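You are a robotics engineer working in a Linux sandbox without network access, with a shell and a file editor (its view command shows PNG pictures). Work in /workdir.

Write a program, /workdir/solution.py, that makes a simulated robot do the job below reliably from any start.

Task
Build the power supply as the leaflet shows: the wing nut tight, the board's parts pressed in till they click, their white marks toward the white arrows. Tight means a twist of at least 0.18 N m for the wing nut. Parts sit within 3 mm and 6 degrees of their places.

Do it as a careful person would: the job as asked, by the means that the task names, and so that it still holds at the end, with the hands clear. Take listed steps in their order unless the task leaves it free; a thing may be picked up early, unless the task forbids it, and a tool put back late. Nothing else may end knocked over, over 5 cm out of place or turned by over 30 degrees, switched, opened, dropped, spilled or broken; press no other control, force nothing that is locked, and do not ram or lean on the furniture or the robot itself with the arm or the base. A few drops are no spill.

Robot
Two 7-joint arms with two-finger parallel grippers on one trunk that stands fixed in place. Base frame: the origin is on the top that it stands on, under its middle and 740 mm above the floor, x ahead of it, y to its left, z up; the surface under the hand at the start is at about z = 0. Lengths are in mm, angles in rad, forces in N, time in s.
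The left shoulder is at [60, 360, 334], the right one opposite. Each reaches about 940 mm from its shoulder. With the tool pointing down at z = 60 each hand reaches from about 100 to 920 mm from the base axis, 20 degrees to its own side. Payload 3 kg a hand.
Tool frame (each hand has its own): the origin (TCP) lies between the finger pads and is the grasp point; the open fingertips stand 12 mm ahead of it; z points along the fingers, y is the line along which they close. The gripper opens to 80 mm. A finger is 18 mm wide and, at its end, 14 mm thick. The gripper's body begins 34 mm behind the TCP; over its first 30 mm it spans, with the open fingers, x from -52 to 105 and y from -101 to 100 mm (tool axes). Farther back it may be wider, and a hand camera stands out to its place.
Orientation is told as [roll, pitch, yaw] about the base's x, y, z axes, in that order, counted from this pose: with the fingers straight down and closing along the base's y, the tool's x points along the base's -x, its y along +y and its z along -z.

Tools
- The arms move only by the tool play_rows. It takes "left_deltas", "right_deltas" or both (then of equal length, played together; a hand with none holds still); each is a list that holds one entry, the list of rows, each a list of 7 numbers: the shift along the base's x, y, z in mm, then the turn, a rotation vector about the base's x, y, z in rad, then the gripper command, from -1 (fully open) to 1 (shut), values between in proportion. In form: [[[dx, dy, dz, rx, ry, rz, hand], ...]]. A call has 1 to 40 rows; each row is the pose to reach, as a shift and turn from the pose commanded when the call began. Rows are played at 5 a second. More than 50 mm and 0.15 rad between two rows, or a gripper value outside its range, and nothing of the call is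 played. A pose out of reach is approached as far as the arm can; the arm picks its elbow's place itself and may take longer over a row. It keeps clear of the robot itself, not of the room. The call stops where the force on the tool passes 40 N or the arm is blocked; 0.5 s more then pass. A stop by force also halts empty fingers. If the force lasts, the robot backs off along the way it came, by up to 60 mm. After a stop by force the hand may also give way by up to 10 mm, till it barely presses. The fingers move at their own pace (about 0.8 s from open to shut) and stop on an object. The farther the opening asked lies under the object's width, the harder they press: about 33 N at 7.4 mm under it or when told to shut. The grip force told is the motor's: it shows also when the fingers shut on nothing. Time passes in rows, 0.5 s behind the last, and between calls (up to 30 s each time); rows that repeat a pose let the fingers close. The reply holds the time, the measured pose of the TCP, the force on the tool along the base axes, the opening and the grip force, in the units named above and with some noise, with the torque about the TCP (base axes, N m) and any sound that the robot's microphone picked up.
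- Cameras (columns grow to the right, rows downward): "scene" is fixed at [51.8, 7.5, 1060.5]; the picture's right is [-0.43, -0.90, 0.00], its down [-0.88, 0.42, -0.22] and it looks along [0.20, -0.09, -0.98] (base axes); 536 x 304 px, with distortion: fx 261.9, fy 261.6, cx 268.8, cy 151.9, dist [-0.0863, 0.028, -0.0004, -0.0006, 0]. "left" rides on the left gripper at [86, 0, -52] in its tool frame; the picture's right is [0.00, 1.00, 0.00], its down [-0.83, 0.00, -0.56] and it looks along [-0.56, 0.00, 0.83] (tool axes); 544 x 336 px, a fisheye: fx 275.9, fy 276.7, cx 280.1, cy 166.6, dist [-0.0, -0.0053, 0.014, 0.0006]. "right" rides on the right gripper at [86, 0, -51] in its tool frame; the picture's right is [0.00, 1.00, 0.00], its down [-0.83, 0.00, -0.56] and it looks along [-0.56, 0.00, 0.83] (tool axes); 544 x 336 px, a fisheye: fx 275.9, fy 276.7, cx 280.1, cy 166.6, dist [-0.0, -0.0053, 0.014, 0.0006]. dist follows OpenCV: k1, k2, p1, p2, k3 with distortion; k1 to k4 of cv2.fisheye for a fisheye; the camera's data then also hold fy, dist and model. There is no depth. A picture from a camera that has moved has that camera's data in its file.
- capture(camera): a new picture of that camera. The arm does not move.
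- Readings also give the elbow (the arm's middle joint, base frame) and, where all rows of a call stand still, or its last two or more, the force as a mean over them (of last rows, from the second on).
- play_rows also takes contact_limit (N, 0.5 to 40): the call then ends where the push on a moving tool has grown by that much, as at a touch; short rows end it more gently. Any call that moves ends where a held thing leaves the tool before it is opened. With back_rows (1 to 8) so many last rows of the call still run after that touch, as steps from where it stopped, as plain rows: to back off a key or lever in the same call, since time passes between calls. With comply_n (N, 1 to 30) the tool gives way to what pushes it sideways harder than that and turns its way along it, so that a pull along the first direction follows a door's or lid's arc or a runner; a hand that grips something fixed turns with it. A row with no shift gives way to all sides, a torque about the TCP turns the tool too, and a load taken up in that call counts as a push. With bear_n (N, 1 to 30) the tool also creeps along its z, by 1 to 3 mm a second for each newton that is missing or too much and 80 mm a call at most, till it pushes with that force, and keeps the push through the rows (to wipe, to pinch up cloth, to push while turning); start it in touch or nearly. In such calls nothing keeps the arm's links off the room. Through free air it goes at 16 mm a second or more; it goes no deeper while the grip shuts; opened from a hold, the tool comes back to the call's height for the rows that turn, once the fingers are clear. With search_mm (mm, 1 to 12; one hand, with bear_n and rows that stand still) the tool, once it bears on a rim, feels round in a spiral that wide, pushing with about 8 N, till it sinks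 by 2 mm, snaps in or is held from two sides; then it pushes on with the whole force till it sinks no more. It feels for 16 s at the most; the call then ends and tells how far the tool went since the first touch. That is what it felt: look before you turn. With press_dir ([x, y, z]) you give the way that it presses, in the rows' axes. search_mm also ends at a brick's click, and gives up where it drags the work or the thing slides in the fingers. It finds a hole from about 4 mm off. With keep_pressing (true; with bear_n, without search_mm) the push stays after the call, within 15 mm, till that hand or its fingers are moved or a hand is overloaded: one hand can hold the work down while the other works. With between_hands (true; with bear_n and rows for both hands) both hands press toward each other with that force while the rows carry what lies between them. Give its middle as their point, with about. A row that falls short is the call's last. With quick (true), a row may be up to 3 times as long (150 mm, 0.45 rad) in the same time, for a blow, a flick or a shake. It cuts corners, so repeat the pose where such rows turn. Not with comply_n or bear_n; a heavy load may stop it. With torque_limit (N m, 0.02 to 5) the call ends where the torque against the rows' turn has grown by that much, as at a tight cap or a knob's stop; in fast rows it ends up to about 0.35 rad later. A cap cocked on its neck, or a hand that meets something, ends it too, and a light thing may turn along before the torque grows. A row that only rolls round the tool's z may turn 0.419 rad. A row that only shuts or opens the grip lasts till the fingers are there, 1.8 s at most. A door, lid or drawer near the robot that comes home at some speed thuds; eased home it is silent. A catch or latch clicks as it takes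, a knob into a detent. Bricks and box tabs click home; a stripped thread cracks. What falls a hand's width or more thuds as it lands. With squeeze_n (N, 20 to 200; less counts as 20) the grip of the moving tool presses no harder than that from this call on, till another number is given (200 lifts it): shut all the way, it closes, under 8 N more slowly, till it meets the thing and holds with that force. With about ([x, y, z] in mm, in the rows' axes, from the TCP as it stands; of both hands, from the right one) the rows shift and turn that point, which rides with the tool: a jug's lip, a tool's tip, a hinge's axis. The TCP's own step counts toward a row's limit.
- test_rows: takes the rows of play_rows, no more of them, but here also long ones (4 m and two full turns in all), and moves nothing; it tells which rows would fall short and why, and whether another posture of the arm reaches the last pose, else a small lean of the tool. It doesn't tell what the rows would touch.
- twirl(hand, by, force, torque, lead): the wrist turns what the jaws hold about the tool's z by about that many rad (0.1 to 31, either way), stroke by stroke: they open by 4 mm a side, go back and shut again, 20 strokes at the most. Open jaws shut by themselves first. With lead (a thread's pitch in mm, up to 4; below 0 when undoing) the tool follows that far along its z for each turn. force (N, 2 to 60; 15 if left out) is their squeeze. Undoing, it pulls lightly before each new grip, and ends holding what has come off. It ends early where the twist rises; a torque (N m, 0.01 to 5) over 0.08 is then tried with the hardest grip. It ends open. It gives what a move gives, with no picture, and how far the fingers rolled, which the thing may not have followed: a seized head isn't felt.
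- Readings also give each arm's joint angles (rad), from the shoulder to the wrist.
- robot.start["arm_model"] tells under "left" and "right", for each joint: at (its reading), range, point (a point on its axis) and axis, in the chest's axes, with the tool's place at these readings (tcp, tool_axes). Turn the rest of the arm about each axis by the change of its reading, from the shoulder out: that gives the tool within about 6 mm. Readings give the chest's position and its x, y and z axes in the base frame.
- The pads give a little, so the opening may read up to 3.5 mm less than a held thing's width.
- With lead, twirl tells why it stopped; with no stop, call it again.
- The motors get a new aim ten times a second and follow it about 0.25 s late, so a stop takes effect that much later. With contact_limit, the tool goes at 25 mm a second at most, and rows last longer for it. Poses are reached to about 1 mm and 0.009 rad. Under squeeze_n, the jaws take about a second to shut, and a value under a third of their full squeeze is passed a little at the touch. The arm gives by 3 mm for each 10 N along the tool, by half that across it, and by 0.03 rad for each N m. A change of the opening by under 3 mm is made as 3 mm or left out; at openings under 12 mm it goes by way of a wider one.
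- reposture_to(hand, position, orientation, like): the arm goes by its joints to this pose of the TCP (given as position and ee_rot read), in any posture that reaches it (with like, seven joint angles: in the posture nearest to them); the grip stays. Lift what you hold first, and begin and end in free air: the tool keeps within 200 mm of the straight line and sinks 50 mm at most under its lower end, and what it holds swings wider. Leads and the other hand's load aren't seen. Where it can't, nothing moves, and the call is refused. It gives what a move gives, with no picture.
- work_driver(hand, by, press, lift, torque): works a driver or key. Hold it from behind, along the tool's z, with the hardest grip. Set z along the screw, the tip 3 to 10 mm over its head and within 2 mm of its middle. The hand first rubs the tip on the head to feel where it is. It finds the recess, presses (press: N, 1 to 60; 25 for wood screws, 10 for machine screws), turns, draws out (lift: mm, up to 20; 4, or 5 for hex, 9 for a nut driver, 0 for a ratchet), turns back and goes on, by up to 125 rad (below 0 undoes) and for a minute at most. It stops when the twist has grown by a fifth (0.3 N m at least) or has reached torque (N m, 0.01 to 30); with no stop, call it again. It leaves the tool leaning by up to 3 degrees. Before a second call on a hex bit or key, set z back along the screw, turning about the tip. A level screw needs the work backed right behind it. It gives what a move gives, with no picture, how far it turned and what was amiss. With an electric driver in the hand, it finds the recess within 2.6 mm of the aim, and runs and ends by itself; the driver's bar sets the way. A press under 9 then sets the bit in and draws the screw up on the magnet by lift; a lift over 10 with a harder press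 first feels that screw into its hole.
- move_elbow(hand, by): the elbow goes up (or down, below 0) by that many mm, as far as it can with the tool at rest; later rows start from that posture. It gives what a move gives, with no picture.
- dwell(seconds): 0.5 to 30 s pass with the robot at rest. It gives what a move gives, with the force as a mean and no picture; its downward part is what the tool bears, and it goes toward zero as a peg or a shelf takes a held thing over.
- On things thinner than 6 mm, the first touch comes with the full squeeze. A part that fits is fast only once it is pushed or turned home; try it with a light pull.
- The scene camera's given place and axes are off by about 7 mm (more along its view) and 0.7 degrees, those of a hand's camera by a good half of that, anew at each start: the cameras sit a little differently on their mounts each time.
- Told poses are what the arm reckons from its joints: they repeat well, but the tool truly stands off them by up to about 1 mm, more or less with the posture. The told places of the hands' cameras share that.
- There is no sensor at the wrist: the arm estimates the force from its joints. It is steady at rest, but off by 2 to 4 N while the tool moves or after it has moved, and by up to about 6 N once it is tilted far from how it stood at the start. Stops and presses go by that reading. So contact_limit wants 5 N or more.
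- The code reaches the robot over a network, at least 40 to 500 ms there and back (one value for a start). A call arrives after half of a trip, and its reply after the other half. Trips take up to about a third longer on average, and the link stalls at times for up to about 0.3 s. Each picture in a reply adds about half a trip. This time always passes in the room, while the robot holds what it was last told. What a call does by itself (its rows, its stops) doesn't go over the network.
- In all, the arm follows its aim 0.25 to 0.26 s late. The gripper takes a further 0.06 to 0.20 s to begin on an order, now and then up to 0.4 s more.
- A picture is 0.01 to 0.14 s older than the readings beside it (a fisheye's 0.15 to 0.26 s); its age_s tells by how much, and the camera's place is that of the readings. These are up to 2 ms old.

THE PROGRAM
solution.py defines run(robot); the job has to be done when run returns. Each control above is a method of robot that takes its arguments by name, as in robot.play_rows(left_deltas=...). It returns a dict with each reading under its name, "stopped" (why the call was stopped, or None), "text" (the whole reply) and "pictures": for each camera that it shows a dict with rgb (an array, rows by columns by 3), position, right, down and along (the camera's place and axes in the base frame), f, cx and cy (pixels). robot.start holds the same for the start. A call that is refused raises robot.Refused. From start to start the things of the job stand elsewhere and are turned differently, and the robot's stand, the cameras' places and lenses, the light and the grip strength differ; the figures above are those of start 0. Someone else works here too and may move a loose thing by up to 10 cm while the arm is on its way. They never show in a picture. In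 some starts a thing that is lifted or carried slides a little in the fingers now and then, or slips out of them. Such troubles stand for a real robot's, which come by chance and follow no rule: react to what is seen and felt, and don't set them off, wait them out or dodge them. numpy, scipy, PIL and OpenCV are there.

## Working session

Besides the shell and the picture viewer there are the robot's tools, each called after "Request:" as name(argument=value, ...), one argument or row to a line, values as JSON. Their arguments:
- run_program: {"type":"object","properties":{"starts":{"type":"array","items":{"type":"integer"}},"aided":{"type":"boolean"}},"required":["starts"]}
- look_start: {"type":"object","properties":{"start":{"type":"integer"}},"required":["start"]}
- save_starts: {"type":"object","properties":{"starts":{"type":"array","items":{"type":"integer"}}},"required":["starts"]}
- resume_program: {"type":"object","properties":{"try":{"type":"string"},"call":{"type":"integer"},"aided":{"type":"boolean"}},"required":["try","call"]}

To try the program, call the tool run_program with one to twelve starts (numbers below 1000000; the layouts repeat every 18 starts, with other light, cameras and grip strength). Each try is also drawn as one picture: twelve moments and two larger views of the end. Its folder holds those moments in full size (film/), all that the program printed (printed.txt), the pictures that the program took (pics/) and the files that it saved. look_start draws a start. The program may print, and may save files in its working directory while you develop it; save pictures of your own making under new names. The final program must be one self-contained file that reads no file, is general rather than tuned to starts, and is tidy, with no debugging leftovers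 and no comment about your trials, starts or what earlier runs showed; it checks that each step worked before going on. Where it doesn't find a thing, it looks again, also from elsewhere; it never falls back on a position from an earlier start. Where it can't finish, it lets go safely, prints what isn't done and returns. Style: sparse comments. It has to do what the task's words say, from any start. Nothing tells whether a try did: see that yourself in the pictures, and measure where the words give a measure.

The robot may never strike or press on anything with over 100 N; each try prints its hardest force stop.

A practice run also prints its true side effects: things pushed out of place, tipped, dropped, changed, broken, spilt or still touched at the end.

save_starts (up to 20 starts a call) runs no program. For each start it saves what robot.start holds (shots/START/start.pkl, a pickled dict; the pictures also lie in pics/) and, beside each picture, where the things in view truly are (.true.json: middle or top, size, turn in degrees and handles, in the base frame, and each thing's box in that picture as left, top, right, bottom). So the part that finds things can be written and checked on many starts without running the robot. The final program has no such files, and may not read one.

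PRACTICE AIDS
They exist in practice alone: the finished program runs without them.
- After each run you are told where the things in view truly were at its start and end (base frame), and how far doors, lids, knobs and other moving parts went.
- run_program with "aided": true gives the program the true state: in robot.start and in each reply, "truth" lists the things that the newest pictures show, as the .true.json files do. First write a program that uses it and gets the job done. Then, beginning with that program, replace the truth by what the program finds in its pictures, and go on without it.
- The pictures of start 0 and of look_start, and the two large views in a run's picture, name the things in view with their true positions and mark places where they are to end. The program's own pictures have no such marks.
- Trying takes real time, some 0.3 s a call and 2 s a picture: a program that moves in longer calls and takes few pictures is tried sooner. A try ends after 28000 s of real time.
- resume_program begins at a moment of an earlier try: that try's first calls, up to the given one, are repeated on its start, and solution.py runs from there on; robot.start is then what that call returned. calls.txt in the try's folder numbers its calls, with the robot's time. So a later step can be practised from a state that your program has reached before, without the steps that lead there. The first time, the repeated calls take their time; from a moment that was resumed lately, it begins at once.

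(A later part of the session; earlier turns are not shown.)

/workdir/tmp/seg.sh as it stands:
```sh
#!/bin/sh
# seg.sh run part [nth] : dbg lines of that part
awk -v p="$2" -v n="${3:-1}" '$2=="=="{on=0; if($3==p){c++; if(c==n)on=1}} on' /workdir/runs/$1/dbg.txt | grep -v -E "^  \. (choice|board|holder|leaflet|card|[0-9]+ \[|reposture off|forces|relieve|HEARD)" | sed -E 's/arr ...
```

```bash
cd /workdir && ls && cp -r src old/src11 && wc -l src/*.py && ls runs | tail -8
```

```text
ana.py
ba.py
cam0.py
chk.py
dbg.txt
dev.py
devlib.py
exp.py
exp2.py
exp3.py
exp4.py
exp5.py
expbase.py
fb2.py
fin.py
fitboard.py
fitparts.py
kin0.py
kin1.py
mk.sh
mont.py
old
parts0.py
pics
rs.sh
runs
shots
show.py
solution.py
src
start0
tmp
    83 src/10_base.py
    22 src/15_debug.py
   113 src/20_shape.py
    72 src/25_models.py
   149 src/27_parts.py
   192 src/30_view.py
   106 src/32_search.py
    42 src/34_calib.py
   160 src/36_locate.py
   195 src/38_survey.py
   104 src/45_grasp.py
   127 src/50_arm.py
   261 src/55_motion.py
   202 src/60_bench.py
   258 src/70_looking.py
   282 src/75_handling.py
   249 src/80_fitting.py
     4 src/85_run.py
  2621 total
031_start17
031_start4
031_start7
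032_start34
032_start37
032_start38
032_start45
032_start49
```

```bash
cd /workdir && cat src/70_looking.py src/75_handling.py
```

```text
# ---------------------------------------------------------------- looking

def hide(views, hiding, behind=()):
    for view in views:
        view.hiding, view.behind = hiding, behind
    return views


def far_masks(leaflet=None):
    masks = [(MAST_FOOT, np.eye(4)), (ARM_TRUNK, shift(60, 360)), (ARM_TRUNK, shift(60, -360))]
    return masks + [(LEAFLET_SHADE, leaflet)] * (leaflet is not None)


class Looking(Motion, Bench):
    """Keeps the knowledge of the bench up to date."""

    def __init__(self, robot):
        Motion.__init__(self, robot)
        Bench.__init__(self)
        self.first_views = self.first_board = self.first_things = None

    def bulk(self):
        return self.things()

    def by_reach(self, spot):
        return sorted(self.arms, key=lambda arm: -arm.side * spot[1])

    def look_from(self, arm, spot, yaw, tilt, distance):
        """A list with the view from there, empty if the arm cannot get there."""
        return [self.look(arm)] if self.reach(arm, [viewpoint(spot, yaw, tilt, distance)]) else []

    def overview(self, yaw):
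        """Views of the whole bench; only of its middle while a part is held."""
        views, carrying = [], [arm for arm in self.arms if arm.load]
        for arm in carrying or self.arms:
            TAG[0] = "survey"
            self.park(self.other(arm))
            if not arm.load and arm.opening < 75:
                self.jaws(arm, 80)
            for x, y, tilt in MIDDLE_STATIONS + ([] if carrying else OUTER_STATIONS):
                views += self.look_from(arm, (x, y * arm.side, 0), yaw, tilt, 420 + 2 * tilt)
        return views

    def in_the_way(self, but):
        return [thing for thing in self.things(but) if thing[0] is not WALL]

    def find_fixtures(self, views):
        """Finds the board, the leaflet and the holder, and hides them in the views. False if they do not show."""
        masks = far_masks()
        hide(views, masks)
        board = find_board(views)
        if board is None:
            return False
        if self.board is None or gap(self.board, board)[0] > 4 or gap(self.board, board)[1] > 1.5:
            self.board = board
        masks.append((BOARD_BULK, self.board))
        masks += [(part.kind.bulk, self.board @ part.fitted) for part in self.parts if part.fitted is not None]
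        leaflet = find_leaflet(views)
        if leaflet is None:
            return False
        masks.append((LEAFLET_SHADE, leaflet))
        if self.wall is None:
            self.wall = wall_behind(board, leaflet)
        self.leaflet, self.holder = leaflet, find_holder(views)
        masks += [(HOLDER_BULK, self.holder)] * (self.holder is not None)
        return True

    def survey(self):
        """Finds the things on the bench, and learns how the cameras sit on the hands."""
        for arm in self.arms:
            self.glide(arm, shift(z=max(0, 350 - arm.tool[2, 3])) @ arm.aim)
        views = []
        for yaw in SURVEY_YAWS:
            fresh = self.overview(yaw)
            for arm in self.arms:
                own = [view for view in fresh if view.hand == arm.hand]
                gains = white_balance(own) if own else 1.0
                arm.balance = arm.balance * gains
                for view in own:
                    view.rgb = (view.rgb * gains).astype(np.float32)
            views += fresh
            if self.find_fixtures(views):
                break
        else:
            raise Trouble("the board and its leaflet are not found")
        for arm in self.arms[::-1]:
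            self.calibrate(arm)
        for view in views:
            view.mount = self.arms[HANDS.index(view.hand)].mount
        if self.take_stock(views):
            self.add_finds(views, True)
            self.first_views, self.first_board, self.first_things = views, self.board, self.things()

    def calibrate(self, arm):
        views, middle = [], carry(self.board, (0, -40, PCB_TOP))
        TAG[0] = "calib"
        for yaw, tilt, distance in ((0, 34, 175), (85, 25, 175), (0, 0, 200), (-85, 25, 175), (-170 * arm.side, 25, 185),
                                    (50, 30, 195), (-50, 30, 195), (130, 20, 200), (-130, 20, 200), (180, 10, 220), (0, 20, 230)):
            fresh = self.look_from(arm, middle, yaw, tilt, distance)
            views += fresh
            if fresh and len(views) >= 5:
                count, board = fit_mount(views, self.board)
                if count >= 4:
                    arm.mount, self.board = views[0].mount, board
                    return
        raise Trouble("the board is not seen well enough")

    def loose_parts(self):
        carried = [arm.load.part for arm in self.arms if arm.load]
        return [part for part in self.parts if part.fitted is None and part not in carried]

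    def take_stock(self, views):
        """Forgets the parts whose places are bare, and looks for all that are missing. False if the views are no good."""
        if not self.find_fixtures(views):
            return False
        for part in self.loose_parts():
            if part.name == "card" and self.holder is not None:
                part.place = self.card_in_holder(views)
            elif part.place is not None and evidence(best_views(views, part.place[:3, 3], 2), part.kind, part.place) < -0.3:
                debug("forgotten", part.name)
                part.place = None
        self.add_finds(views, False)
        self.unsurveyed = False
        return True

    def add_finds(self, views, doubtful):
        loose = self.loose_parts()
        hide(views, views[0].hiding + [(part.kind.bulk, part.place) for part in loose if part.place is not None])
        missing = [part for part in loose if part.place is None]
        for part, place in zip(missing, find_parts(views, [part.kind for part in missing], doubtful) if missing else []):
            part.place = place

    def card_in_holder(self, views):
        card, slot = KINDS["card"], self.holder @ CARD_SLOT
        near = best_views(views, carry(slot, (0, 0, 12)), 3)
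        place = read_marks(near, card, slot)
        debug("card", evidence(near, card, place))
        return place if self.unsurveyed or evidence(near, card, place) > 0.1 else None

    def guesses(self, part, views):
        """Places where a missing part may be: on the mat, or wherever the bench has changed since the survey."""
        if not self.take_stock(views):
            return
        yield part.place
        masks, bulks = views[0].hiding, [kind.bulk for kind in KINDS.values()]
        hide(views, far_masks(self.leaflet) + [thing for thing in self.things(part) + self.first_things if thing[0] in bulks])
        spots = new_spots(views, self.first_views, self.board, self.first_board, 4)
        yield from (shift(*spot) @ ON_BACK for spot in spots)
        hide(views, masks)
        self.add_finds(views, True)
        yield part.place

    def search(self, part):
        """Looks over the whole bench again, until the part is found."""
        views, part.tried = [], False
        for yaw in SURVEY_YAWS:
            views += self.overview(yaw)
            for part.place in self.guesses(part, views):
                if part.place is not None:
                    with suppress(Lost):
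                        self.inspect(part, guessed=True)
                        return
        raise Failure("it is nowhere to be seen")

    def close_views(self, part, place):
        """Two near views of a part from different sides, the first toward its top if it lies, and the first one's arm."""
        spot, axis, hiding = place[:3, 3], place[:3, 2], self.in_the_way(part)
        views, yaws = [], []
        TAG[0] = "inspect " + part.name
        for arm in self.by_reach(spot):
            first = heading(-axis) if abs(axis[2]) < 0.7 and len(part.kind.spins) > 2 else heading(spot - arm.shoulder)
            first = heading(place[:3, 0]) + 30 if part.name == "card" else first
            for tilt, distance in ((36, 160), (15, 200), (52, 200), (25, 260), (55, 270)):
                for yaw in first + np.array([0, 40, -40, 110, -110, 180, 75, -75, 145, -145]):
                    if len(views) < 2 and all(np.cos(np.radians(yaw - old)) < 0.4 + 0.35 * (distance > 250) for old in yaws):
                        camera = (viewpoint(spot, yaw, tilt, distance) @ TOLD_MOUNT)[:3, 3]
                        hidden = cast([(shape, shift(*-camera) @ where) for shape, where in hiding],
                                      unit(spot - camera)[None])[0][0] < distance - 5
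                        found = [] if hidden else self.look_from(arm, spot, yaw, tilt, distance)
                        views, yaws = views + found, yaws + [yaw] * len(found)
        if not views:
            part.place = None
            raise Lost("no hand gets a view of it")
        return hide(views, hiding, self.scenery(part) * self.is_raised(spot)), self.arms[HANDS.index(views[0].hand)]

    def inspect(self, part, guessed=False):
        """Measures where a part lies. Gives the arm that is over it."""
        views, arm = self.close_views(part, part.place)
        kind, spot = part.kind, part.place[:3, 3]
        if part.name == "card" and lean(part.place) < 10:
            place, share = refine(views, kind.shape, read_marks(views, kind, part.place),
                                  (2, 2, 1.5, 0.05, 0.05, 0.05), (8, 5, 3, 2))
        else:
            place, share = locate(views, kind, spot, 9)
            if share < 0.65 or merit(views, kind, place, share) < 0.95 or guessed:
                place, share = max((place, share), locate(views, kind, spot, 27), key=lambda fit: merit(views, kind, *fit))
        debug("inspect", part.name, len(views), share, evidence(views, kind, place), place[:3, 3], lean(place), truly(part, place))
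        if share < (0.5 if guessed else 0.42) or evidence(views, kind, place) < (0.2 if guessed else -0.3):
            part.place = None
            raise Lost("it is not where it was")
        part.place = min((place @ turned for turned in kind.alike), key=lambda each: gap(each, part.place)[1])
        return arm

    def sight(self, arm, view):
        """Brings the board's place up to date from a near view."""
        view.hiding = [thing for thing in self.in_the_way(None) if thing[0] is not BOARD_BULK]
        if arm.load:
            view.hiding.append((arm.load.part.kind.bulk, view.tool @ arm.load.held))
        board, share = refine([view], BOARD, self.board, (2, 2, 0.7, 0.002, 0.002, 0.02), (8, 5, 3, 2))
        debug("board", share, degs(inverse(self.board) @ board))
        if share < 0.4:
            raise Lost("the board is not where it was")
        self.board = board

    def check_load(self, arm):
        """Measures how the part sits in the jaws. Gives the view."""
        load, view = arm.load, self.look(arm)
        kind, place = load.part.kind, view.tool @ load.held
        across = max(0.2, (load.width - arm.opening - 1.2) / 2)
        fitted, share = refine([view], kind.shape, place, (0.3, across, 1.5, 0.01, 0.03, 0.003), (6, 3, 2), "other", view.tool)
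        slid, slid_share = relocate_held([view], kind, place)
        apart = np.linalg.norm(slid[:3, 3] - fitted[:3, 3]) + np.degrees(np.arccos(min(slid[:3, 2] @ fitted[:3, 2], 1))) / 3
        load.doubtful = (slid_share > share + 0.1 + 0.1 * load.examined and apart > 2
                         or (share < 0.4 or abs(arm.opening - load.width + 1) > 4) and not load.examined)
        if load.spins_freely and load.shows_mark and not load.doubtful:
            spun = read_spin(view, kind, fitted, (0.3, 0.2, 1))
            debug("spin", load.held[0, 0], heading((inverse(fitted) @ spun)[:, 0]), heading(spun[:, 0]) - 90)
            fitted, load.doubtful = spun, gap(fitted, spun)[1] > 12 and load.examined < 2
        debug("load", arm.opening, share, slid_share, "DOUBT" * bool(load.doubtful), (inverse(view.tool) @ fitted - load.held)[:3, 3], gap(place, fitted)[1], (inverse(view.tool) @ slid - load.held)[:3, 3], gap(place, slid)[1], truly(load.part, fitted))
        if load.doubtful:
            raise Trouble("it has slid in the jaws")
        load.held = inverse(view.tool) @ fitted
        return view

    def examine(self, arm):
        """Shows the held part to the other hand's camera, and measures it in the views of both."""
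        load, mate = arm.load, self.other(arm)
        TAG[0] = "examine " + load.part.name
        for x, yaw in ((330, -90), (330, -60), (280, -120), (330, 0)):
            if self.reach(arm, [shift(x, 40 * arm.side, 180) @ turn("z", yaw * arm.side) @ DOWN]):
                break
        views = [self.look(arm)]
        place = views[0].tool @ load.held
        for aside, tilt, distance in ((0, 65, 180), (30, 60, 190), (-30, 60, 190), (0, 50, 240), (40, 75, 240), (-40, 75, 240)):
            if len(views) < 2:
                views += self.look_from(mate, place[:3, 3], heading(arm.tool[:, 0]) + aside, tilt, distance)
        hide(views[1:], hand_shapes(arm.opening, arm.tool, PAD_SEEN))
        found = read_marks(views, load.part.kind, relocate_held(views, load.part.kind, place)[0], MARK_MARGIN)
        debug("examine", len(views), degs(inverse(views[0].tool) @ found @ inverse(load.held))[3:], (inverse(views[0].tool) @ found - load.held)[:3, 3], truly(load.part, found))
        load.held, load.doubtful, load.examined = inverse(views[0].tool) @ found, False, load.examined + 1
        self.park(mate)


SURVEY_YAWS = (0, 50, -50)
MIDDLE_STATIONS, OUTER_STATIONS = [(400, 90, 0), (230, 100, 0)], [(250, 420, 0), (420, 400, 0), (600, 420, 25)]
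MARK_MARGIN = 25


# ---------------------------------------------------------------- picking up and handing over

class Handling(Looking):
    """Gets parts into the grasps in which they can be fitted."""

    def fetch(self, part):
        """Picks a part up: ready to be fitted if that can be done, else for a handover, else anyhow."""
        nearest = self.inspect(part)
        start = level_yaw(part.place)
        finals = self.finals(part, start)
        lifts = grasps(part.kind, part.place, range(-170, 181, 10), 52, start)
        on_mat = underside(part.kind.shape, part.place) < 4
        turning = self.plan_standing if part.name == "nut" else partial(self.plan_handover, finals=finals)
        for plan, candidates in ((self.plan_fitting, finals), (turning, lifts), (self.plan_moving, lifts),
                                 (self.plan_moving, makeshifts(part, lifts) if on_mat else [])):
            candidates = [grasp for grasp in candidates if self.off_bases(part.place @ grasp.tool, grasp.width)]
            for arm in (nearest, self.other(nearest)):
                choice = plan(arm, part, candidates)
                if choice:
                    debug("plan", getattr(plan, "__name__", "plan_handover"), arm.hand, choice[0].way, choice[0].tool[:3, 3], choice[0].cost, choice[1])
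                    return self.pick(arm, part, *choice)
        if not on_mat or not self.drag(part):
            raise Trouble("no hand gets at it")
< truncated lines 283-296 >
...pe.distance(place, outline).min() for shape, place in things)
            return min(room, 30) + min(self.base_room(outline, 0), 90) if room > 3 else -np.inf

        step = max(steps, key=lambda step: min(openness(step), openness(step / 2) + 30))
        top = shift(*part.place[:2, 3] + 0.26 * rolls * step[:2], carry(part.place, part.kind.bulk.corners)[:, 2].max())
        tools = [top @ turn("z", yaw) @ turn("y", tilt) @ DOWN @ shift(x=9 * np.sign(tilt), z=-12)
                 for tilt in (0, 15, -15, 28, -28, 35, -35) for yaw in range(0, 360, 15)]
        for tool in tools if openness(step) > 0 else []:
            stations = [shift(z=50) @ tool, tool, shift(*step / 2) @ tool, shift(*step) @ tool]
            if all(self.off_bases(each, 0) and hand_room(each, 0, things) > 3 for each in stations):
                for arm in self.by_reach(top[:3, 3]):
                    if self.postures(arm, stations):
                        debug("drag", arm.hand, step, lean(tool @ DOWN), heading(tool[:, 0]))
                        self.jaws(arm, 0)
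                        if self.reach(arm, stations):
                            self.move(arm, shift(z=6) @ tool)
                            self.glide(arm, shift(z=-3) @ tool, 1, contact_limit=5)
                            self.play(arm, blend(arm.aim, shift(*step) @ arm.aim, 20), bear_n=6, press_dir=[0, 0, -1])
                            self.glide(arm, shift(z=50) @ arm.aim, 15)
                            part.place = shift(*step * 0.6) @ part.place
                            return True
        return False

    def plan_fitting(self, arm, part, lifts):
        def fitting_cost(grasp):
            way = self.fitting_way(arm, Load(part, inverse(grasp.tool), grasp.width))
            return way[0] if way else np.inf

        return self.choose(arm, part, [lift for lift in lifts if lean(part.place @ lift.tool @ DOWN) < 35],
                           lambda grasp: 0, fitting_cost)

    def plan_handover(self, arm, part, lifts, finals):
        def square(lift):
            return [final for final in finals if (final.way[1] - lift.way[1]) % 90 == 0]

        def handover_cost(lift):
            way = self.handover_way(arm, Load(part, inverse(lift.tool), lift.width), square(lift))
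            return way[0] if way else np.inf

        return self.choose(arm, part, [lift for lift in lifts if abs(lift.tool[2, 1]) < 0.5],
                           lambda lift: min([cost for cost, _ in takeovers(lift, square(lift))], default=np.inf), handover_cost)

    def plan_standing(self, arm, part, lifts):
        def tipping_cost(lift):
            left = set_on_side(part.kind, lift, -UP)[1]
            return (left / 12) ** 2 if left <= MOST_TIP else np.inf

        return self.choose(arm, part, [lift for lift in lifts if lift.tool[2, 2] < -0.3], tipping_cost)

    def plan_moving(self, arm, part, lifts):
        return self.choose(arm, part, lifts, lambda lift: 0)

    def choose(self, arm, part, candidates, rough_cost, full_cost=lambda grasp: 0):
        """The best grasp that the arm gets into, with its opening and postures. The costs are those of what follows."""
        def postures(grasp):
            tool = part.place @ grasp.tool
            return (self.postures(arm, [tool @ shift(z=-75), tool])
                    or [(cost + 3, joints) for cost, joints in self.postures(arm, [tool @ shift(z=-40), tool])])

        options, reaching = {}, {}
        for grasp in candidates:
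            bound = min([option[0] + 1.5 for option in options.values()] + [options.get(grasp.way, [MOST_COST])[0]])
            gaps = [gap(tool, part.place @ grasp.tool) for hand, tool in part.missed if hand == arm.hand]
            cost = grasp.cost + 3 * sum(distance < 15 and angle < 25 for distance, angle in gaps)
            if cost + reaching.get(grasp.way, 0) < bound:
                cost += rough_cost(grasp)
            way_in = cost + reaching.get(grasp.way, 0) < bound and self.approach(part, grasp)
            if way_in:
                if grasp.way not in reaching:
                    reaching[grasp.way] = min([cost for cost, _ in postures(grasp)], default=np.inf)
                cost += way_in[0] + reaching[grasp.way]
                if cost < bound:
                    options[grasp.way] = (cost, grasp, way_in[1])
        choices = []
        for cost, grasp, opening in sorted(options.values(), key=lambda option: option[0])[:8]:
            ways = postures(grasp)
            following = full_cost(grasp) if ways else np.inf
            debug("choice", arm.hand, grasp.way, cost, following)
            if following < np.inf:
                choices.append((cost + following, grasp, opening, ways))
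                if len(choices) == 3 or following < 3:
                    break
        return min(choices, key=lambda choice: choice[0])[1:] if choices else None

    def fitting_way(self, arm, load):
        """The cost, the home and the postures above it for a part that is held so; None if there is no way."""
        part, grasp, ways = load.part, inverse(load.held), []
        if part.name == "nut" and load.width != part.kind.pinches[0].width:
            return None
        homes = [(self.room_at_home(part, home @ grasp, load.width)[0], home) for home in self.homes(part, load.held)]
        homes = [(crowding(room) + 0.2 * (1 + (home @ grasp)[0, 0]), home) for room, home in homes if room > 0.3]
        for cost, home in sorted(homes, key=lambda option: option[0]):
            stations = [shift(z=part.kind.travel + 50) @ home @ grasp, home @ grasp]
            stations += [home @ turn("z", -yaw) @ grasp for yaw in (100, 200) if part.name == "nut"]
            postures = self.postures(arm, stations)
            if postures:
                ways.append((cost + postures[0][0], home, postures))
                if len(ways) == 3 or postures[0][0] < 1:
                    break
        return min(ways, key=lambda way: way[0], default=None)

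    def handover_way(self, giver, load, finals):
        """The cost, the taker's grasp, and the giver's pose and postures for a handover; None if there is no way."""
        ways = []
        for cost, final in takeovers(load.grasp(), finals)[:6]:
            fitting = self.fitting_way(self.other(giver), Load(load.part, inverse(final.tool), final.width))
            meeting = fitting and self.meeting(giver, load.grasp(), final)
            if meeting:
                ways.append((cost + fitting[0] + meeting[0], final, *meeting[1:]))
                if len(ways) == 2 or fitting[0] + meeting[0] < 3:
                    break
        return min(ways, key=lambda way: way[0], default=None)

    def meeting(self, giver, lift, final):
        """Where the hands can meet: cost, the giver's pose and its postures; None if nowhere."""
        taker, (to_giver, to_taker) = self.other(giver), (-lift.tool[:3, 2], -final.tool[:3, 2])
        between = unit(to_giver - to_taker)
        upward = to_giver + to_taker + 0.2 * lift.tool[:3, 0] * (to_giver @ to_taker < -0.9)
        upward = unit(upward - between * (upward @ between))
        level = pose(axes=np.array([np.cross(between, upward) * giver.side, between * giver.side, upward]))
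        found = []
        for x, z, roll, yaw in MEETINGS:
            place = shift(x, 0, z) @ turn("z", yaw) @ turn("y", roll) @ level
            giving = self.postures(giver, [place @ lift.tool @ shift(z=-back) for back in (0, 100)])
            taking = giving and self.postures(taker, [place @ final.tool @ shift(z=-back) for back in (115, 0)], giving[0][1])
            if taking:
                found.append((giving[0][0] + taking[0][0], place @ lift.tool, giving))
                if found[-1][0] < 2.2 or len(found) == 4:
                    break
        return min(found, key=lambda option: option[0], default=None)

    def close_in(self, arm, part, expected, grasp, hiding, givers_view=None):
        """Moves the open hand onto a part in stages, looking at each, and shuts it. Gives what it then holds."""
        kind, on_mat = part.kind, not givers_view and not self.is_raised(expected[:3, 3])
        views, behind = ([givers_view], []) if givers_view else ([], self.scenery(part) * (not on_mat))
        spread = (2, 2, 2, 0.025, 0.025, 0.025) if givers_view else (1.5, 1.5, 0.4 if on_mat else 1, 0.01, 0.01, 0.03)
        background = "mat" if on_mat else "other"
        for back in (26, 0, None):
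            views = hide([self.look(arm)], hiding, behind) + views
            place = refine(views, kind.shape, expected, spread, (7, 4, 2), background)[0]
            tool, share = place @ grasp.tool, refine(views[:1], kind.shape, place, np.divide(spread, 4), (2,), background)[1]
            debug("close_in", back, share, evidence(views[:1], kind, place), degs(inverse(expected) @ place), truly(part, place))
            missing = share < 0.3 or back is not None and evidence(views[:1], kind, place) < -0.8
            if missing and not views[0].hides(kind.shape, place):
                raise Trouble("it has gone")
            if back:
                self.move(arm, tool @ shift(z=-back), 20)
            elif back == 0 and not (self.glide(arm, tool @ shift(z=-2.5), 5, contact_limit=9)
                                    and self.glide(arm, tool, 0.7, contact_limit=9)):
                debug("stopped", said(self), (inverse(arm.tool) @ tool)[:3, 3])
                if gap(arm.tool, tool)[0] > 2.5:
                    raise Trouble("the fingers did not get round it")
                self.glide(arm, arm.tool @ shift(z=-0.8))
        opening, squared = arm.asked, grasp.squared or grasp
        self.jaws(arm, 0)
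        astray = untwist(inverse(arm.tool) @ tool)
        debug("grip", arm.opening, grasp.width, degs(twist(astray)), self.reply[arm.hand + "_grip_force"])
        if not max(squared.width - 4.5, 0.4) < arm.opening < squared.width + 2:
            self.jaws(arm, opening)
            raise Trouble("the jaws did not close on it as they should")
        if givers_view:
            debug("marks", degs(inverse(place) @ read_marks(views, kind, place, 40))[3:])
            place = read_marks(views, kind, place, 40)
        return twist(astray * CENTRED) @ inverse(squared.tool) @ grasp.tool @ inverse(tool) @ place

    def pick(self, arm, part, grasp, opening, postures):
        TAG[0] = "pick " + part.name
        part.missed.append((arm.hand, part.place @ grasp.tool))
        self.jaws(arm, opening)
        if not self.reach(arm, [arm.tool_at(postures[0][1])], postures):
            raise Trouble("the hand does not get above it")
        held = self.close_in(arm, part, part.place, grasp, self.in_the_way(part))
        arm.load, part.place = Load(part, held, (grasp.squared or grasp).width), None
        self.move(arm, shift(z=14) @ arm.aim, 7)
        self.glide(arm, shift(z=25) @ arm.aim @ shift(z=-45))
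        part.missed.pop()
        self.check_load(arm)

    def hand_over(self, giver):
        """Passes the part to the other hand, in a grasp in which it can be fitted. False if there is no way."""
        taker, load = self.other(giver), giver.load
        TAG[0] = "handover " + load.part.name
        closing, pointing = inverse(load.held)[:3, 1:3].T
        start = round(heading(closing if abs(closing[2]) < 0.5 else pointing))
        way = self.handover_way(giver, load, self.finals(load.part, start))
        if not way:
            return False
        _, final, giving, postures = way
        debug("handover", way[0], final.way, final.tool[:3, 3], final.cost, giving[:3, 3])
        self.jaws(taker, final.width + HANDOVER_PLAY)
        if not self.reach(giver, [giving], postures):
            return False
        view = self.check_load(giver)
        place = giver.tool @ load.held
        if hands_apart(load.grasp(), [final])[0] < 1.2:
            raise Trouble("it has slid in the jaws")
        if not self.reach(taker, [place @ final.tool @ shift(z=-back) for back in (115, 0)]):
            raise Trouble("the hands cannot meet")
        self.move(taker, place @ final.tool @ shift(z=-65))
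        load.doubtful, load.misfits = True, load.misfits + 1
        held = self.close_in(taker, load.part, place, final, hand_shapes(giver.opening, giver.tool, PAD_SEEN), view)
        debug("forces", giver.force, taker.force)
        giver.load, taker.load = None, Load(load.part, held, final.width)
        self.jaws(giver, load.width + HANDOVER_PLAY)
        self.glide(giver, giver.aim @ shift(z=-30), 10)
        self.glide(giver, giver.aim @ shift(z=-70))
        self.park(giver)
        self.check_load(taker)
        return True

    def lay_down(self, arm):
        """Lays the part on a clear spot of the mat, on the side that points away from the hand; the nut upright."""
        load, part, grasp = arm.load, arm.load.part, arm.load.grasp()
        TAG[0] = "lay " + part.name
        pointing = grasp.tool[:3, 2]
        sides = np.vstack([np.eye(3), -np.eye(3)] + [unit(pointing * (1, 1, 0))] * (not part.kind.pinches[0].yaws))
        sides = np.array([UP, -UP]) if part.socket == "stud" and part.name != "nut" else sides
        side = sides[np.argmax(sides @ pointing)]
        if part.name == "nut" and pointing[2] < -0.1 and set_on_side(part.kind, grasp, -UP)[1] <= MOST_TIP + 6:
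            side = -UP
        resting, opening = set_on_side(part.kind, grasp, side)[0], load.width + 10
        debug("lay", side, set_on_side(part.kind, grasp, side)[1])
        socket = self.board @ shift(*SOCKETS[part.socket], part.kind.seated + 5) @ DOWN
        fitter = arm if self.postures(arm, [socket @ shift(z=-part.kind.travel - 50), socket]) else self.other(arm)
        for spot in self.clear_spots(part, arm, fitter)[:60:2]:
            tools = [shift(*spot) @ turn("z", yaw) @ resting for yaw in range(0, 360, 45)]
            ways = [(self.postures(arm, [shift(z=80) @ tool, tool]), tool) for tool in tools
                    if hand_room(tool, opening, self.things(part) + FIXTURES) > 9]
            postures, tool = min(ways, key=lambda way: way[0][0][0] if way[0] else np.inf, default=([], None))
            if postures and self.reach(arm, [shift(z=80) @ tool], postures):
                self.glide(arm, shift(z=22) @ tool)
                self.glide(arm, shift(z=0.3) @ tool, 3, contact_limit=7)
                place = arm.tool @ load.held
                rest = Rotation.align_vectors([-UP], [place[:3, :3] @ side])[0].as_matrix() @ place[:3, :3]
                arm.load, part.place = None, set_down(part.kind.shape, place[:2, 3], pose(axes=rest))
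                self.jaws(arm, opening)
                self.glide(arm, arm.aim @ shift(z=-75))
                return
        raise Trouble("there is no clear spot to lay it on")


MOST_COST, MOST_TIP = 16, 27
CENTRED = (1, 0, 1, 0, 1, 0)    # the jaws centre and square what they close on
MEETINGS = [(x, z, roll, yaw) for yaw in (0, 30, -30) for x, z in ((330, 170), (390, 260), (260, 230)) for roll in (0, -35, 35)]
```

```bash
cd /workdir && cat src/80_fitting.py src/85_run.py; cat exp5.py
```

```text
# ---------------------------------------------------------------- fitting

class Assembly(Handling):
    """Puts the parts in their places."""

    def build(self):
        try:
            self.persist(self.survey, lambda: self.first_views)
            for part in self.parts:
                debug("==", part.name, round(time.process_time()), self.reply["time"])
                self.persist(lambda: self.advance(part), lambda: part.fitted is not None)
        except Failure as failure:
            print(f"Stopped: {failure}.")
        self.finish()

    def finish(self):
        """Lays down what is still held, clears the hands and tells what is not done."""
        for _ in range(3):
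            with suppress(Trouble):
                self.stand_back()
                for arm in self.arms:
                    if arm.load:
                        self.lay_down(arm)
                    self.park(arm)
                break
        undone = [f"{part.name} ({part.fault or 'not fitted'})" for part in self.parts if part.fitted is None or part.fault]
        print("Not done: " + ", ".join(undone) if undone else "The power supply is built.")

    def persist(self, step, done):
        """Repeats a step until it is done, standing back after each trouble."""
        reason, troubled = "it took too many steps", False
        for _ in range(MOST_STEPS):
            try:
                if troubled:
                    self.stand_back()
                troubled = False
                step()
            except (Trouble, IndexError, ValueError) as trouble:
                debug("TROUBLE", trouble if isinstance(trouble, Trouble) else traceback.format_exc())
                reason, troubled = trouble, True
            if done():
                return
        raise Failure(reason)

    def advance(self, part):
        """Takes the next step that brings the part nearer to its place."""
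        arm = next((arm for arm in self.arms if arm.load), None)
        if arm is None:
            return self.search(part) if part.place is None else self.fetch(part)
        if arm.load.doubtful:
            return self.examine(arm)
        if arm.load.misfits < 2 or part.name == "card":
            way = self.fitting_way(arm, arm.load)
            if way:
                return self.fit(arm, *way[1:])
            if part.name != "nut" and self.hand_over(arm):
                return None
        return self.lay_down(arm)

    def stand_back(self):
        """Draws the hands back from whatever they are near, an empty one first."""
        for arm in sorted(self.arms, key=lambda arm: arm.load is not None):
            if self.clearance(arm, arm.joints)[0] < 12:
                self.glide(arm, arm.aim @ shift(z=-70), 15)
            if not arm.load:
                self.park(arm)

    def fit(self, arm, home, postures):
        load, part, kind = arm.load, arm.load.part, arm.load.part.kind
        TAG[0] = "fit " + part.name
        in_board = inverse(self.board) @ home

        def goal(height):
            return self.board @ shift(z=height) @ in_board @ inverse(load.held)

        if not self.reach(arm, [goal(kind.travel + 50)], postures):
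            load.misfits += 1
            raise Trouble("the hand does not get above its socket")
        try:
            for height in (5, 3):
                self.sight(arm, self.check_load(arm))
                if self.room_at_home(part, goal(0), load.width)[0] < -1:
                    load.misfits += 1
                    raise Trouble("the fingers have no room at its socket")
                self.move(arm, goal(kind.travel + height))
        except Lost:
            if arm.load:
                self.stand_back()
                self.take_stock(self.overview(0))
            raise
        self.clicked = False
        seated = {"nut": self.screw, "seat": self.thread, "toroid": self.thread, "disc": self.thread}.get(part.name, self.press)
        if not seated(arm, goal):
            self.glide(arm, goal(kind.travel + 30), 10)
            raise Trouble("it did not go home")
        arm.load, part.fitted = None, in_board
        self.jaws(arm, self.room_at_home(part, goal(0), load.width)[1])
        self.glide(arm, shift(z=20) @ arm.aim, 10)
        self.glide(arm, shift(z=50) @ arm.aim)
        if part.name != "nut":
            self.verify(arm, part)

    def height(self, arm):
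        """How far the held part is above its place."""
        return (inverse(self.board) @ arm.tool @ arm.load.held)[2, 3] - arm.load.part.kind.seated

    def lower(self, arm, goal, depth, push):
        """Lowers the part to that height, feeling for the way in if it lands on a rim."""
        travel = arm.load.part.kind.travel
        for _ in range(3):
            self.glide(arm, goal(depth), 2, contact_limit=8)
            debug("touch", self.height(arm), (inverse(goal(0)) @ arm.tool)[:2, 3], arm.force, said(self))
            if self.height(arm) < max(travel - 2.5, 0) and arm.load.part.socket != "stud" or self.height(arm) < depth + 4:
                break
            before = self.height(arm)
            self.play(arm, [arm.aim] * 4, bear_n=push, search_mm=3, press_dir=[0, 0, -1])
            debug("search", self.height(arm), (inverse(goal(0)) @ arm.tool)[:2, 3], arm.force, said(self))
            self.relieve(arm)
            if self.height(arm) > before - 1.5 or self.clicked or self.height(arm) < depth + 4:
                break
            self.board = shift(*(arm.tool - goal(0))[:2, 3]) @ self.board

    def relieve(self, arm):
        """Takes back the push that stays in the arm's give after a press."""
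        for _ in range(2):
            if arm.force[2] > 7:
                self.play(arm, [shift(z=0.3 * arm.force[2] - 0.5) @ arm.aim] * 3)
                debug("relieve", arm.force)
            arm.aim = arm.tool

    def thread(self, arm, goal):
        self.lower(arm, goal, -1.5, 12)
        return self.height(arm) < 4 or self.misfit(arm)

    def press(self, arm, goal):
        load = arm.load
        if load.spins_freely and not load.shows_mark:
            self.align_mark(arm, goal)
        self.lower(arm, goal, -2, 20)
        for _ in range(2):
            if self.height(arm) < load.part.kind.travel - 1.5 or self.clicked:
                self.play(arm, [arm.aim] * 10, bear_n=30, press_dir=[0, 0, -1])
                debug("press", self.height(arm), (inverse(goal(0)) @ arm.tool)[:2, 3], arm.force, arm.opening, said(self))
                self.relieve(arm)
            if self.clicked:
                return True
        depth = self.height(arm)
        if not self.glide(arm, shift(z=8) @ arm.aim, 1, contact_limit=10) and depth < 2.5:
            debug("fast", self.height(arm), arm.force)
            self.glide(arm, goal(depth), 1, contact_limit=10)
            return True
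        if depth < 2.5 and any(turned[2, 2] < 0 for turned in load.part.kind.alike):
            self.glide(arm, goal(load.part.kind.travel + 30), 5)
            if inverse(load.held)[2, 2] < 0:
                load.held = load.held @ INVERTED
            load.part.tried = True
            raise Trouble("it is the wrong end up")
        return self.misfit(arm)

    def align_mark(self, arm, goal):
        """Stands the part loosely in its socket to read from above the mark that the hand hides, and turns it right."""
        load, part = arm.load, arm.load.part
        self.lower(arm, goal, 2.5, 8)
        grip, height = arm.aim, self.height(arm)
        if self.clicked or height > part.kind.travel - 3:
            return
        arm.load, part.place = None, grip @ load.held
        self.jaws(arm, self.room_at_home(part, goal(0), load.width)[1])
        self.move(arm, shift(z=70) @ grip, 15)
        view = self.look(arm)
        place = refine([view], part.kind.shape, part.place, (1, 1, 2, 0.02, 0.02, 0.03), (6, 4, 2), "other")[0]
        spin = heading((inverse(part.place) @ read_spin(view, part.kind, place, (1, 1, 1)))[:, 0])
        debug("align", height, spin, heading(part.place[:, 0]) + spin - 90, truly(part, place))
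        self.move(arm, grip, 15)
        self.jaws(arm, 0)
        arm.load, part.place, load.held = load, None, load.held @ turn("z", spin)
        if abs(spin) > 15:
            self.glide(arm, shift(z=part.kind.travel + 30) @ grip, 10)
            raise Trouble("its mark points elsewhere")
        self.move(arm, goal(height), 2)

    def misfit(self, arm):
        arm.load.doubtful, arm.load.misfits = True, arm.load.misfits + 1
        return False

    def screw(self, arm, goal):
        """Sets the nut on the stud and turns it by half turns, gripping it anew for each, until it is tight."""
        load = arm.load
        self.lower(arm, goal, 3, 12)
        if not 3.5 < self.height(arm) < 8.3:
            return self.misfit(arm)
        start, height = arm.aim, self.height(arm)
        hub = pose(carry(self.board, (*SOCKETS["stud"], load.part.kind.seated + 6.5)),
                   (turn("z", heading(start[:, 0]) - 180) @ DOWN)[:3, :3])
        for _ in range(MOST_STROKES):
            if self.tighten(arm, start):
                return True
            height = max(height - PITCH / 2, 0)
            start = shift(z=height) @ hub
            self.jaws(arm, 46)
            self.play(arm, [start @ turn("z", angle) for angle in (*np.linspace(180, 0, 9), 0)])
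            self.jaws(arm, 0)
            debug("stroke", height, arm.opening)
            if arm.opening < load.width - 5:
                break
        held, arm.load = arm.opening > load.width - 5, None
        self.jaws(arm, 46)
        self.glide(arm, shift(z=60) @ arm.aim)
        raise Failure("it does not get tight") if held else Lost("it has fallen off the stud")

    def tighten(self, arm, start):
        """Turns the nut by half a turn or until it is tight. The twist reads unsteadily, so a stop is checked."""
        def at(angle):
            return shift(z=-PITCH * angle / 360) @ start @ turn("z", angle)

        angle = 0
        while angle < 175:
            if not self.play(arm, [at(each) for each in (*np.arange(angle + 9, 180, 9), 180)], torque_limit=0.45):
                return False
            angle, twists = (heading((inverse(start) @ arm.tool)[:, 0]) + 90) % 360 - 90, []
            for _ in range(3):
                angle += 3
                self.play(arm, [at(angle)] * 3)
                twists.append(arm.moment[2])
            debug("twist", angle, twists, arm.opening, said(self))
            if np.mean(twists) > 0.42:
                return True
        return False

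    def verify(self, arm, part):
        """Looks whether the part sits in its place; if it does not seem so, from other sides too."""
        views, kind = [self.look(arm)], part.kind
        self.sight(arm, views[0])
        place = self.board @ part.fitted
        for again in (False, True):
            views = self.close_views(part, place)[0] if again else hide(views, self.in_the_way(part))
            found, share = refine(views, kind.shape, place, (1, 1, 2, 0.02, 0.02, 0.03), (6, 4, 2), "other")
            distance, angle = gap(place, read_marks(views, kind, found, MARK_MARGIN))
            debug("fitted", share, distance, angle, degs(inverse(place) @ found), truly(part, place))
            if share > 0.45 and distance < 3 and (angle < 6 or kind.round):
                return
        if share < 0.35 and not self.clicked:
            part.fitted = None
            raise Lost("it is not in its place")
        part.fault = f"seems {distance:.0f} mm and {angle:.0f} degrees off its place"


MOST_STEPS, MOST_STROKES, PITCH = 24, 34, 0.8


def run(robot):
    Assembly(robot).build()


import traceback, resource
class Drill(Assembly):
    errors = [8, 40, -8]
    dropped = False
    def press(self, arm, goal):
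        load = arm.load
        if load.spins_freely and not hasattr(load.part, "drilled"):
            load.part.drilled = True
            load.held = load.held @ turn("z", self.errors.pop(0))
            if np.abs(degs(inverse(arm.aim) @ goal(0))[5]) < 20:
                self.move(arm, goal(load.part.kind.travel + 3), 5)
                self.align_mark(arm, goal)
            else:
                self.align_mark(arm, lambda h: goal(h) @ load.held @ turn("z", -40) @ inverse(load.held))
        return super().press(arm, goal)
    def fit(self, arm, home, postures):
        part = arm.load.part
        if part.name == "card" and not self.dropped:
            self.dropped = True
            for spot in self.clear_spots(part, arm, arm)[:60:2]:
                if self.reach(arm, [shift(*spot[:2], 130) @ turn("z", 30) @ turn("x", 15) @ DOWN]): break
            arm.load = None
            return self.jaws(arm, 70)
        return super().fit(arm, home, postures)
def run(robot):
    t0=time.time(); c=Drill(robot)
    try: c.build()
    except Exception: print(traceback.format_exc())
    finally:
        save_log()
    print('end',time.time()-t0,time.process_time(),c.reply['time'],resource.getrusage(resource.RUSAGE_SELF).ru_maxrss//1024)
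```

```bash
cd /workdir && sed -n 22,45p src/75_handling.py; tmp/seg.sh 032_start37 card 1 190 | grep -v 'reposture off\|choice\|locate\|astray None' | head -90
```

```text
                    return self.pick(arm, part, *choice)
        if not on_mat or not self.drag(part):
            raise Trouble("no hand gets at it")

    def off_bases(self, tool, opening):
        balls = hand_balls(opening)
        return self.base_room(carry(tool, balls[:, :3]), balls[:, 3]) > 4

    def drag(self, part):
        """Draws a part toward the open, with the fingertips on its top. False if there is no way."""
        things, axis = self.things(part) + FIXTURES, part.place[:3, 1 if part.name == "fuse" else 2]
        rolls = abs(axis[2]) < 0.3 and (part.name == "fuse" or not part.kind.pinches[0].yaws)
        steps = [turn("z", heading(axis) + yaw)[:3, 0] * 50 for yaw in range(0, 360, 180 if rolls else 30)]

        def openness(step):
            outline = carry(shift(*step + 3 * UP) @ part.place, part.kind.bulk.corners)
            room = min(shape.distance(place, outline).min() for shape, place in things)
            return min(room, 30) + min(self.base_room(outline, 0), 90) if room > 3 else -np.inf

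        step = max(steps, key=lambda step: min(openness(step), openness(step / 2) + 30))
        top = shift(*part.place[:2, 3] + 0.26 * rolls * step[:2], carry(part.place, part.kind.bulk.corners)[:, 2].max())
        tools = [top @ turn("z", yaw) @ turn("y", tilt) @ DOWN @ shift(x=9 * np.sign(tilt), z=-12)
                 for tilt in (0, 15, -15, 28, -28, 35, -35) for yaw in range(0, 360, 15)]
        for tool in tools if openness(step) > 0 else []:
== card 150 827.9
inspect card 2 0.8 2.6 [402.4 -265.8 34.5] 0.3 (([2.4, -0.8 , -0.4]), -98.0, 2)
plan plan_fitting right (0, 90, 0) [-0. -0. 19.5] 0.0 14.7
close_in 26 0.5 0.4 [0.8 -0.1 0.0 -0.0 0.1 -2. ] (([3.2 , -1.0, -0.4 ]), -98.0, 2)
close_in 0 0.7 0.5 [-0.4 -0.1 0.5 0.1 -0.7 1.3] (([1.9, -0.9, 0.1 ]), -98.0, 2)
close_in None 0.6 0.4 [-0.3 -0.3 0.6 0.2 -1.2 0.8] (([2.0, -1.0, 0.2]), -98.0, 2)
grip 1.0 1.7 [0.2 0.3 -0.6 0.6 -0.1 0.2] 38.0
load 1.0 0.8 0.8 [0.0 0.0 0.2] 0.9 [0.2 0.0 0.0] 1.0 (([2.5, -0.9, -0.1]), -97.0, 1)
new spot [525. -486. 18.] 0.2
new spot [381. 168. 8.] 0.1
new spot [585. -258. 50.] 0.1
new spot [423. 72. 38.] 0.1
inspect card 2 0.7 4.7 [529.0 -494.3 0.2] 90.2 (([0.0, 0.6, -2.7]), -149.0, 90)
inspect card 2 0.7 4.2 [529.4 -494.2 0.5] 90.4 (([0.4, 0.7, -2.4]), -149.0, 90)
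drag right [25.6 -42.9 -0. ] 0.0 180.0
inspect card 2 0.8 4.7 [541.1 -511.7 0.5] 90.1 (([0.1, 1.2, -2.4]), -151.0, 90)
drag right [24.3 -43.7 -0. ] 0.0 180.0
inspect card 2 0.7 4.6 [542.4 -512.4 0.4] 90.5 (([0.4, 0.5, -2.5]), -151.0, 90)
drag right [24.6 -43.5 -0. ] 0.0 180.0
inspect card 2 0.8 4.4 [551.4 -525.7 0.0] 90.3 (([0.4, 0.3 , -2.9]), -151.0, 90)
drag right [23.9 -43.8 -0. ] 0.0 180.0
inspect card 2 0.8 4.6 [561.1 -539.4 0.9] 90.4 (([0.1 , 0.5, -2.0]), -153.0, 90)
drag right [22.9 -44.4 -0. ] 0.0 180.0
inspect card 2 0.8 4.5 [571.1 -553.4 0.0] 90.1 (([0.1, 0.5, -2.9]), -154.0, 90)
drag right [21.9 -44.9 -0. ] 0.0 180.0
inspect card 2 0.7 4.7 [579.9 -568.2 0.4] 90.4 (([-0.0, 0.7, -2.5]), -155.0, 90)
drag right [21.3 -45.2 -0. ] 0.0 180.0
inspect card 2 0.8 4.3 [587.5 -580.5 0.5] 90.2 (([0.5, 0.4, -2.4]), -156.0, 90)
drag right [20.5 -45.5 -0. ] 0.0 180.0
inspect card 2 0.8 4.5 [597.1 -598.6 1.5] 89.9 (([0.1, 0.3, -1.4]), -154.0, 90)
plan plan_handover right (1, 0, -90) [-11.5 0. -5. ] 2.8 57
close_in 26 0.8 4.7 [0.1 -0.6 -1.5 0.1 -0.2 0.1] (([-1.1, 1.4, -1.6 ]), -154.0, 90)
close_in 0 0.8 3.5 [-1.6 -0.3 -2.4 0.1 0.1 0.4] (([-1.2, 2.4, 0.1]), -154.0, 90)
close_in None 0.7 2.8 [-0.1 -0.1 -1.4 0.0 0.2 0.3] (([-0.6, 1.5, -1.3]), -154.0, 90)
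grip 32.6 44 [-1.2 0.1 1.5 0.1 0.0 0.0] 38.1
TROUBLE the jaws did not close on it as they should
inspect card 2 0.7 4.7 [597.3 -598.7 0.7] 90.4 (([0.3 , 0.2, -2.2]), -154.0, 90)
drag right [22.1 -44.8 -0. ] 0.0 180.0
inspect card 2 0.8 4.1 [610.8 -622.3 1.0] 90.4 (([0.8, 0.6, -1.9]), -152.0, 90)
drag right [23.3 -44.2 -0. ] 0.0 180.0
inspect card 2 0.8 5.1 [630.4 -657.6 0.1] 90.2 (([0.4, 0.3, -2.8]), -151.0, 90)
drag right [24.2 -43.7 -0. ] 15.0 60.0
inspect card 1 0.7 2.7 [651.9 -694.5 4.7] 90.9 (([-2.1 , 5.5 , 1.7]), -150.0, 90)
plan plan_handover right (1, 0, -110) [-10.8 0. -6.9] 2.2 57
close_in 26 0.8 3.1 [0.2 -0.6 0.4 -0.1 -0.3 -0.0] (([-2.4, 4.8, 1.5]), -150.0, 90)
close_in 0 0.7 2.4 [1.9 -0.8 2.4 -0.3 -0.4 0.0] (([-1.6, 2.9, -0.2]), -150.0, 90)
close_in None 0.6 1.4 [2.5 -0.8 3.3 -0.2 -0.5 -0.1 ] (([-1.2 , 2.2, -0.8]), -150.0, 90)
grip 34.7 44 [-0.0 -0.1 2.2 0.1 -0.0 0.2] 37.9
TROUBLE the jaws did not close on it as they should
inspect card 1 0.7 3.1 [656.1 -702.5 0.8] 90.2 (([0.1 , 1.4, -2.1]), -150.0, 90)
drag right [25.3 -43.1 -0. ] 35.0 105.0
inspect card 1 0.5 0.6 [695.6 -700.1 20.3] 17.0 (([-15.3, 29.8, 17.3]), -150.0, 90)
plan plan_moving right (1, 180, -30) [5.7 -0. 26.9] 4.6 57
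close_in 26 0.3 -2.8 [3.7 1.8 0.2 -0.1 -0.3 -2.4] (([-18.6, 32.4, 16.6]), -150.0, 90)
TROUBLE it has gone
inspect card 1 0.7 3.0 [711.0 -730.1 0.8] 90.2 (([0.0, -0.1, -2.1]), -150.0, 90)
TROUBLE no hand gets at it
inspect card 1 0.7 3.2 [710.7 -729.5 0.8] 90.2 (([-0.3 , 0.4, -2.1]), -150.0, 90)
TROUBLE no hand gets at it
inspect card 1 0.7 2.6 [710.7 -729.5 0.7] 90.1 (([-0.2, 0.4, -2.2]), -150.0, 90)
TROUBLE no hand gets at it
inspect card 1 0.7 2.6 [710.9 -732. 0.7] 90.0 (([-0.0, -2. , -2.2]), -150.0, 90)
TROUBLE no hand gets at it
inspect card 1 0.7 2.4 [710.6 -730.0 0.7] 90.0 (([-0.3, -0.0, -2.2]), -150.0, 90)
TROUBLE no hand gets at it
inspect card 1 0.7 2.6 [708.6 -730.4 0.7] 90.1 (([-2.3, -0.4, -2.2]), -150.0, 90)
TROUBLE no hand gets at it
```

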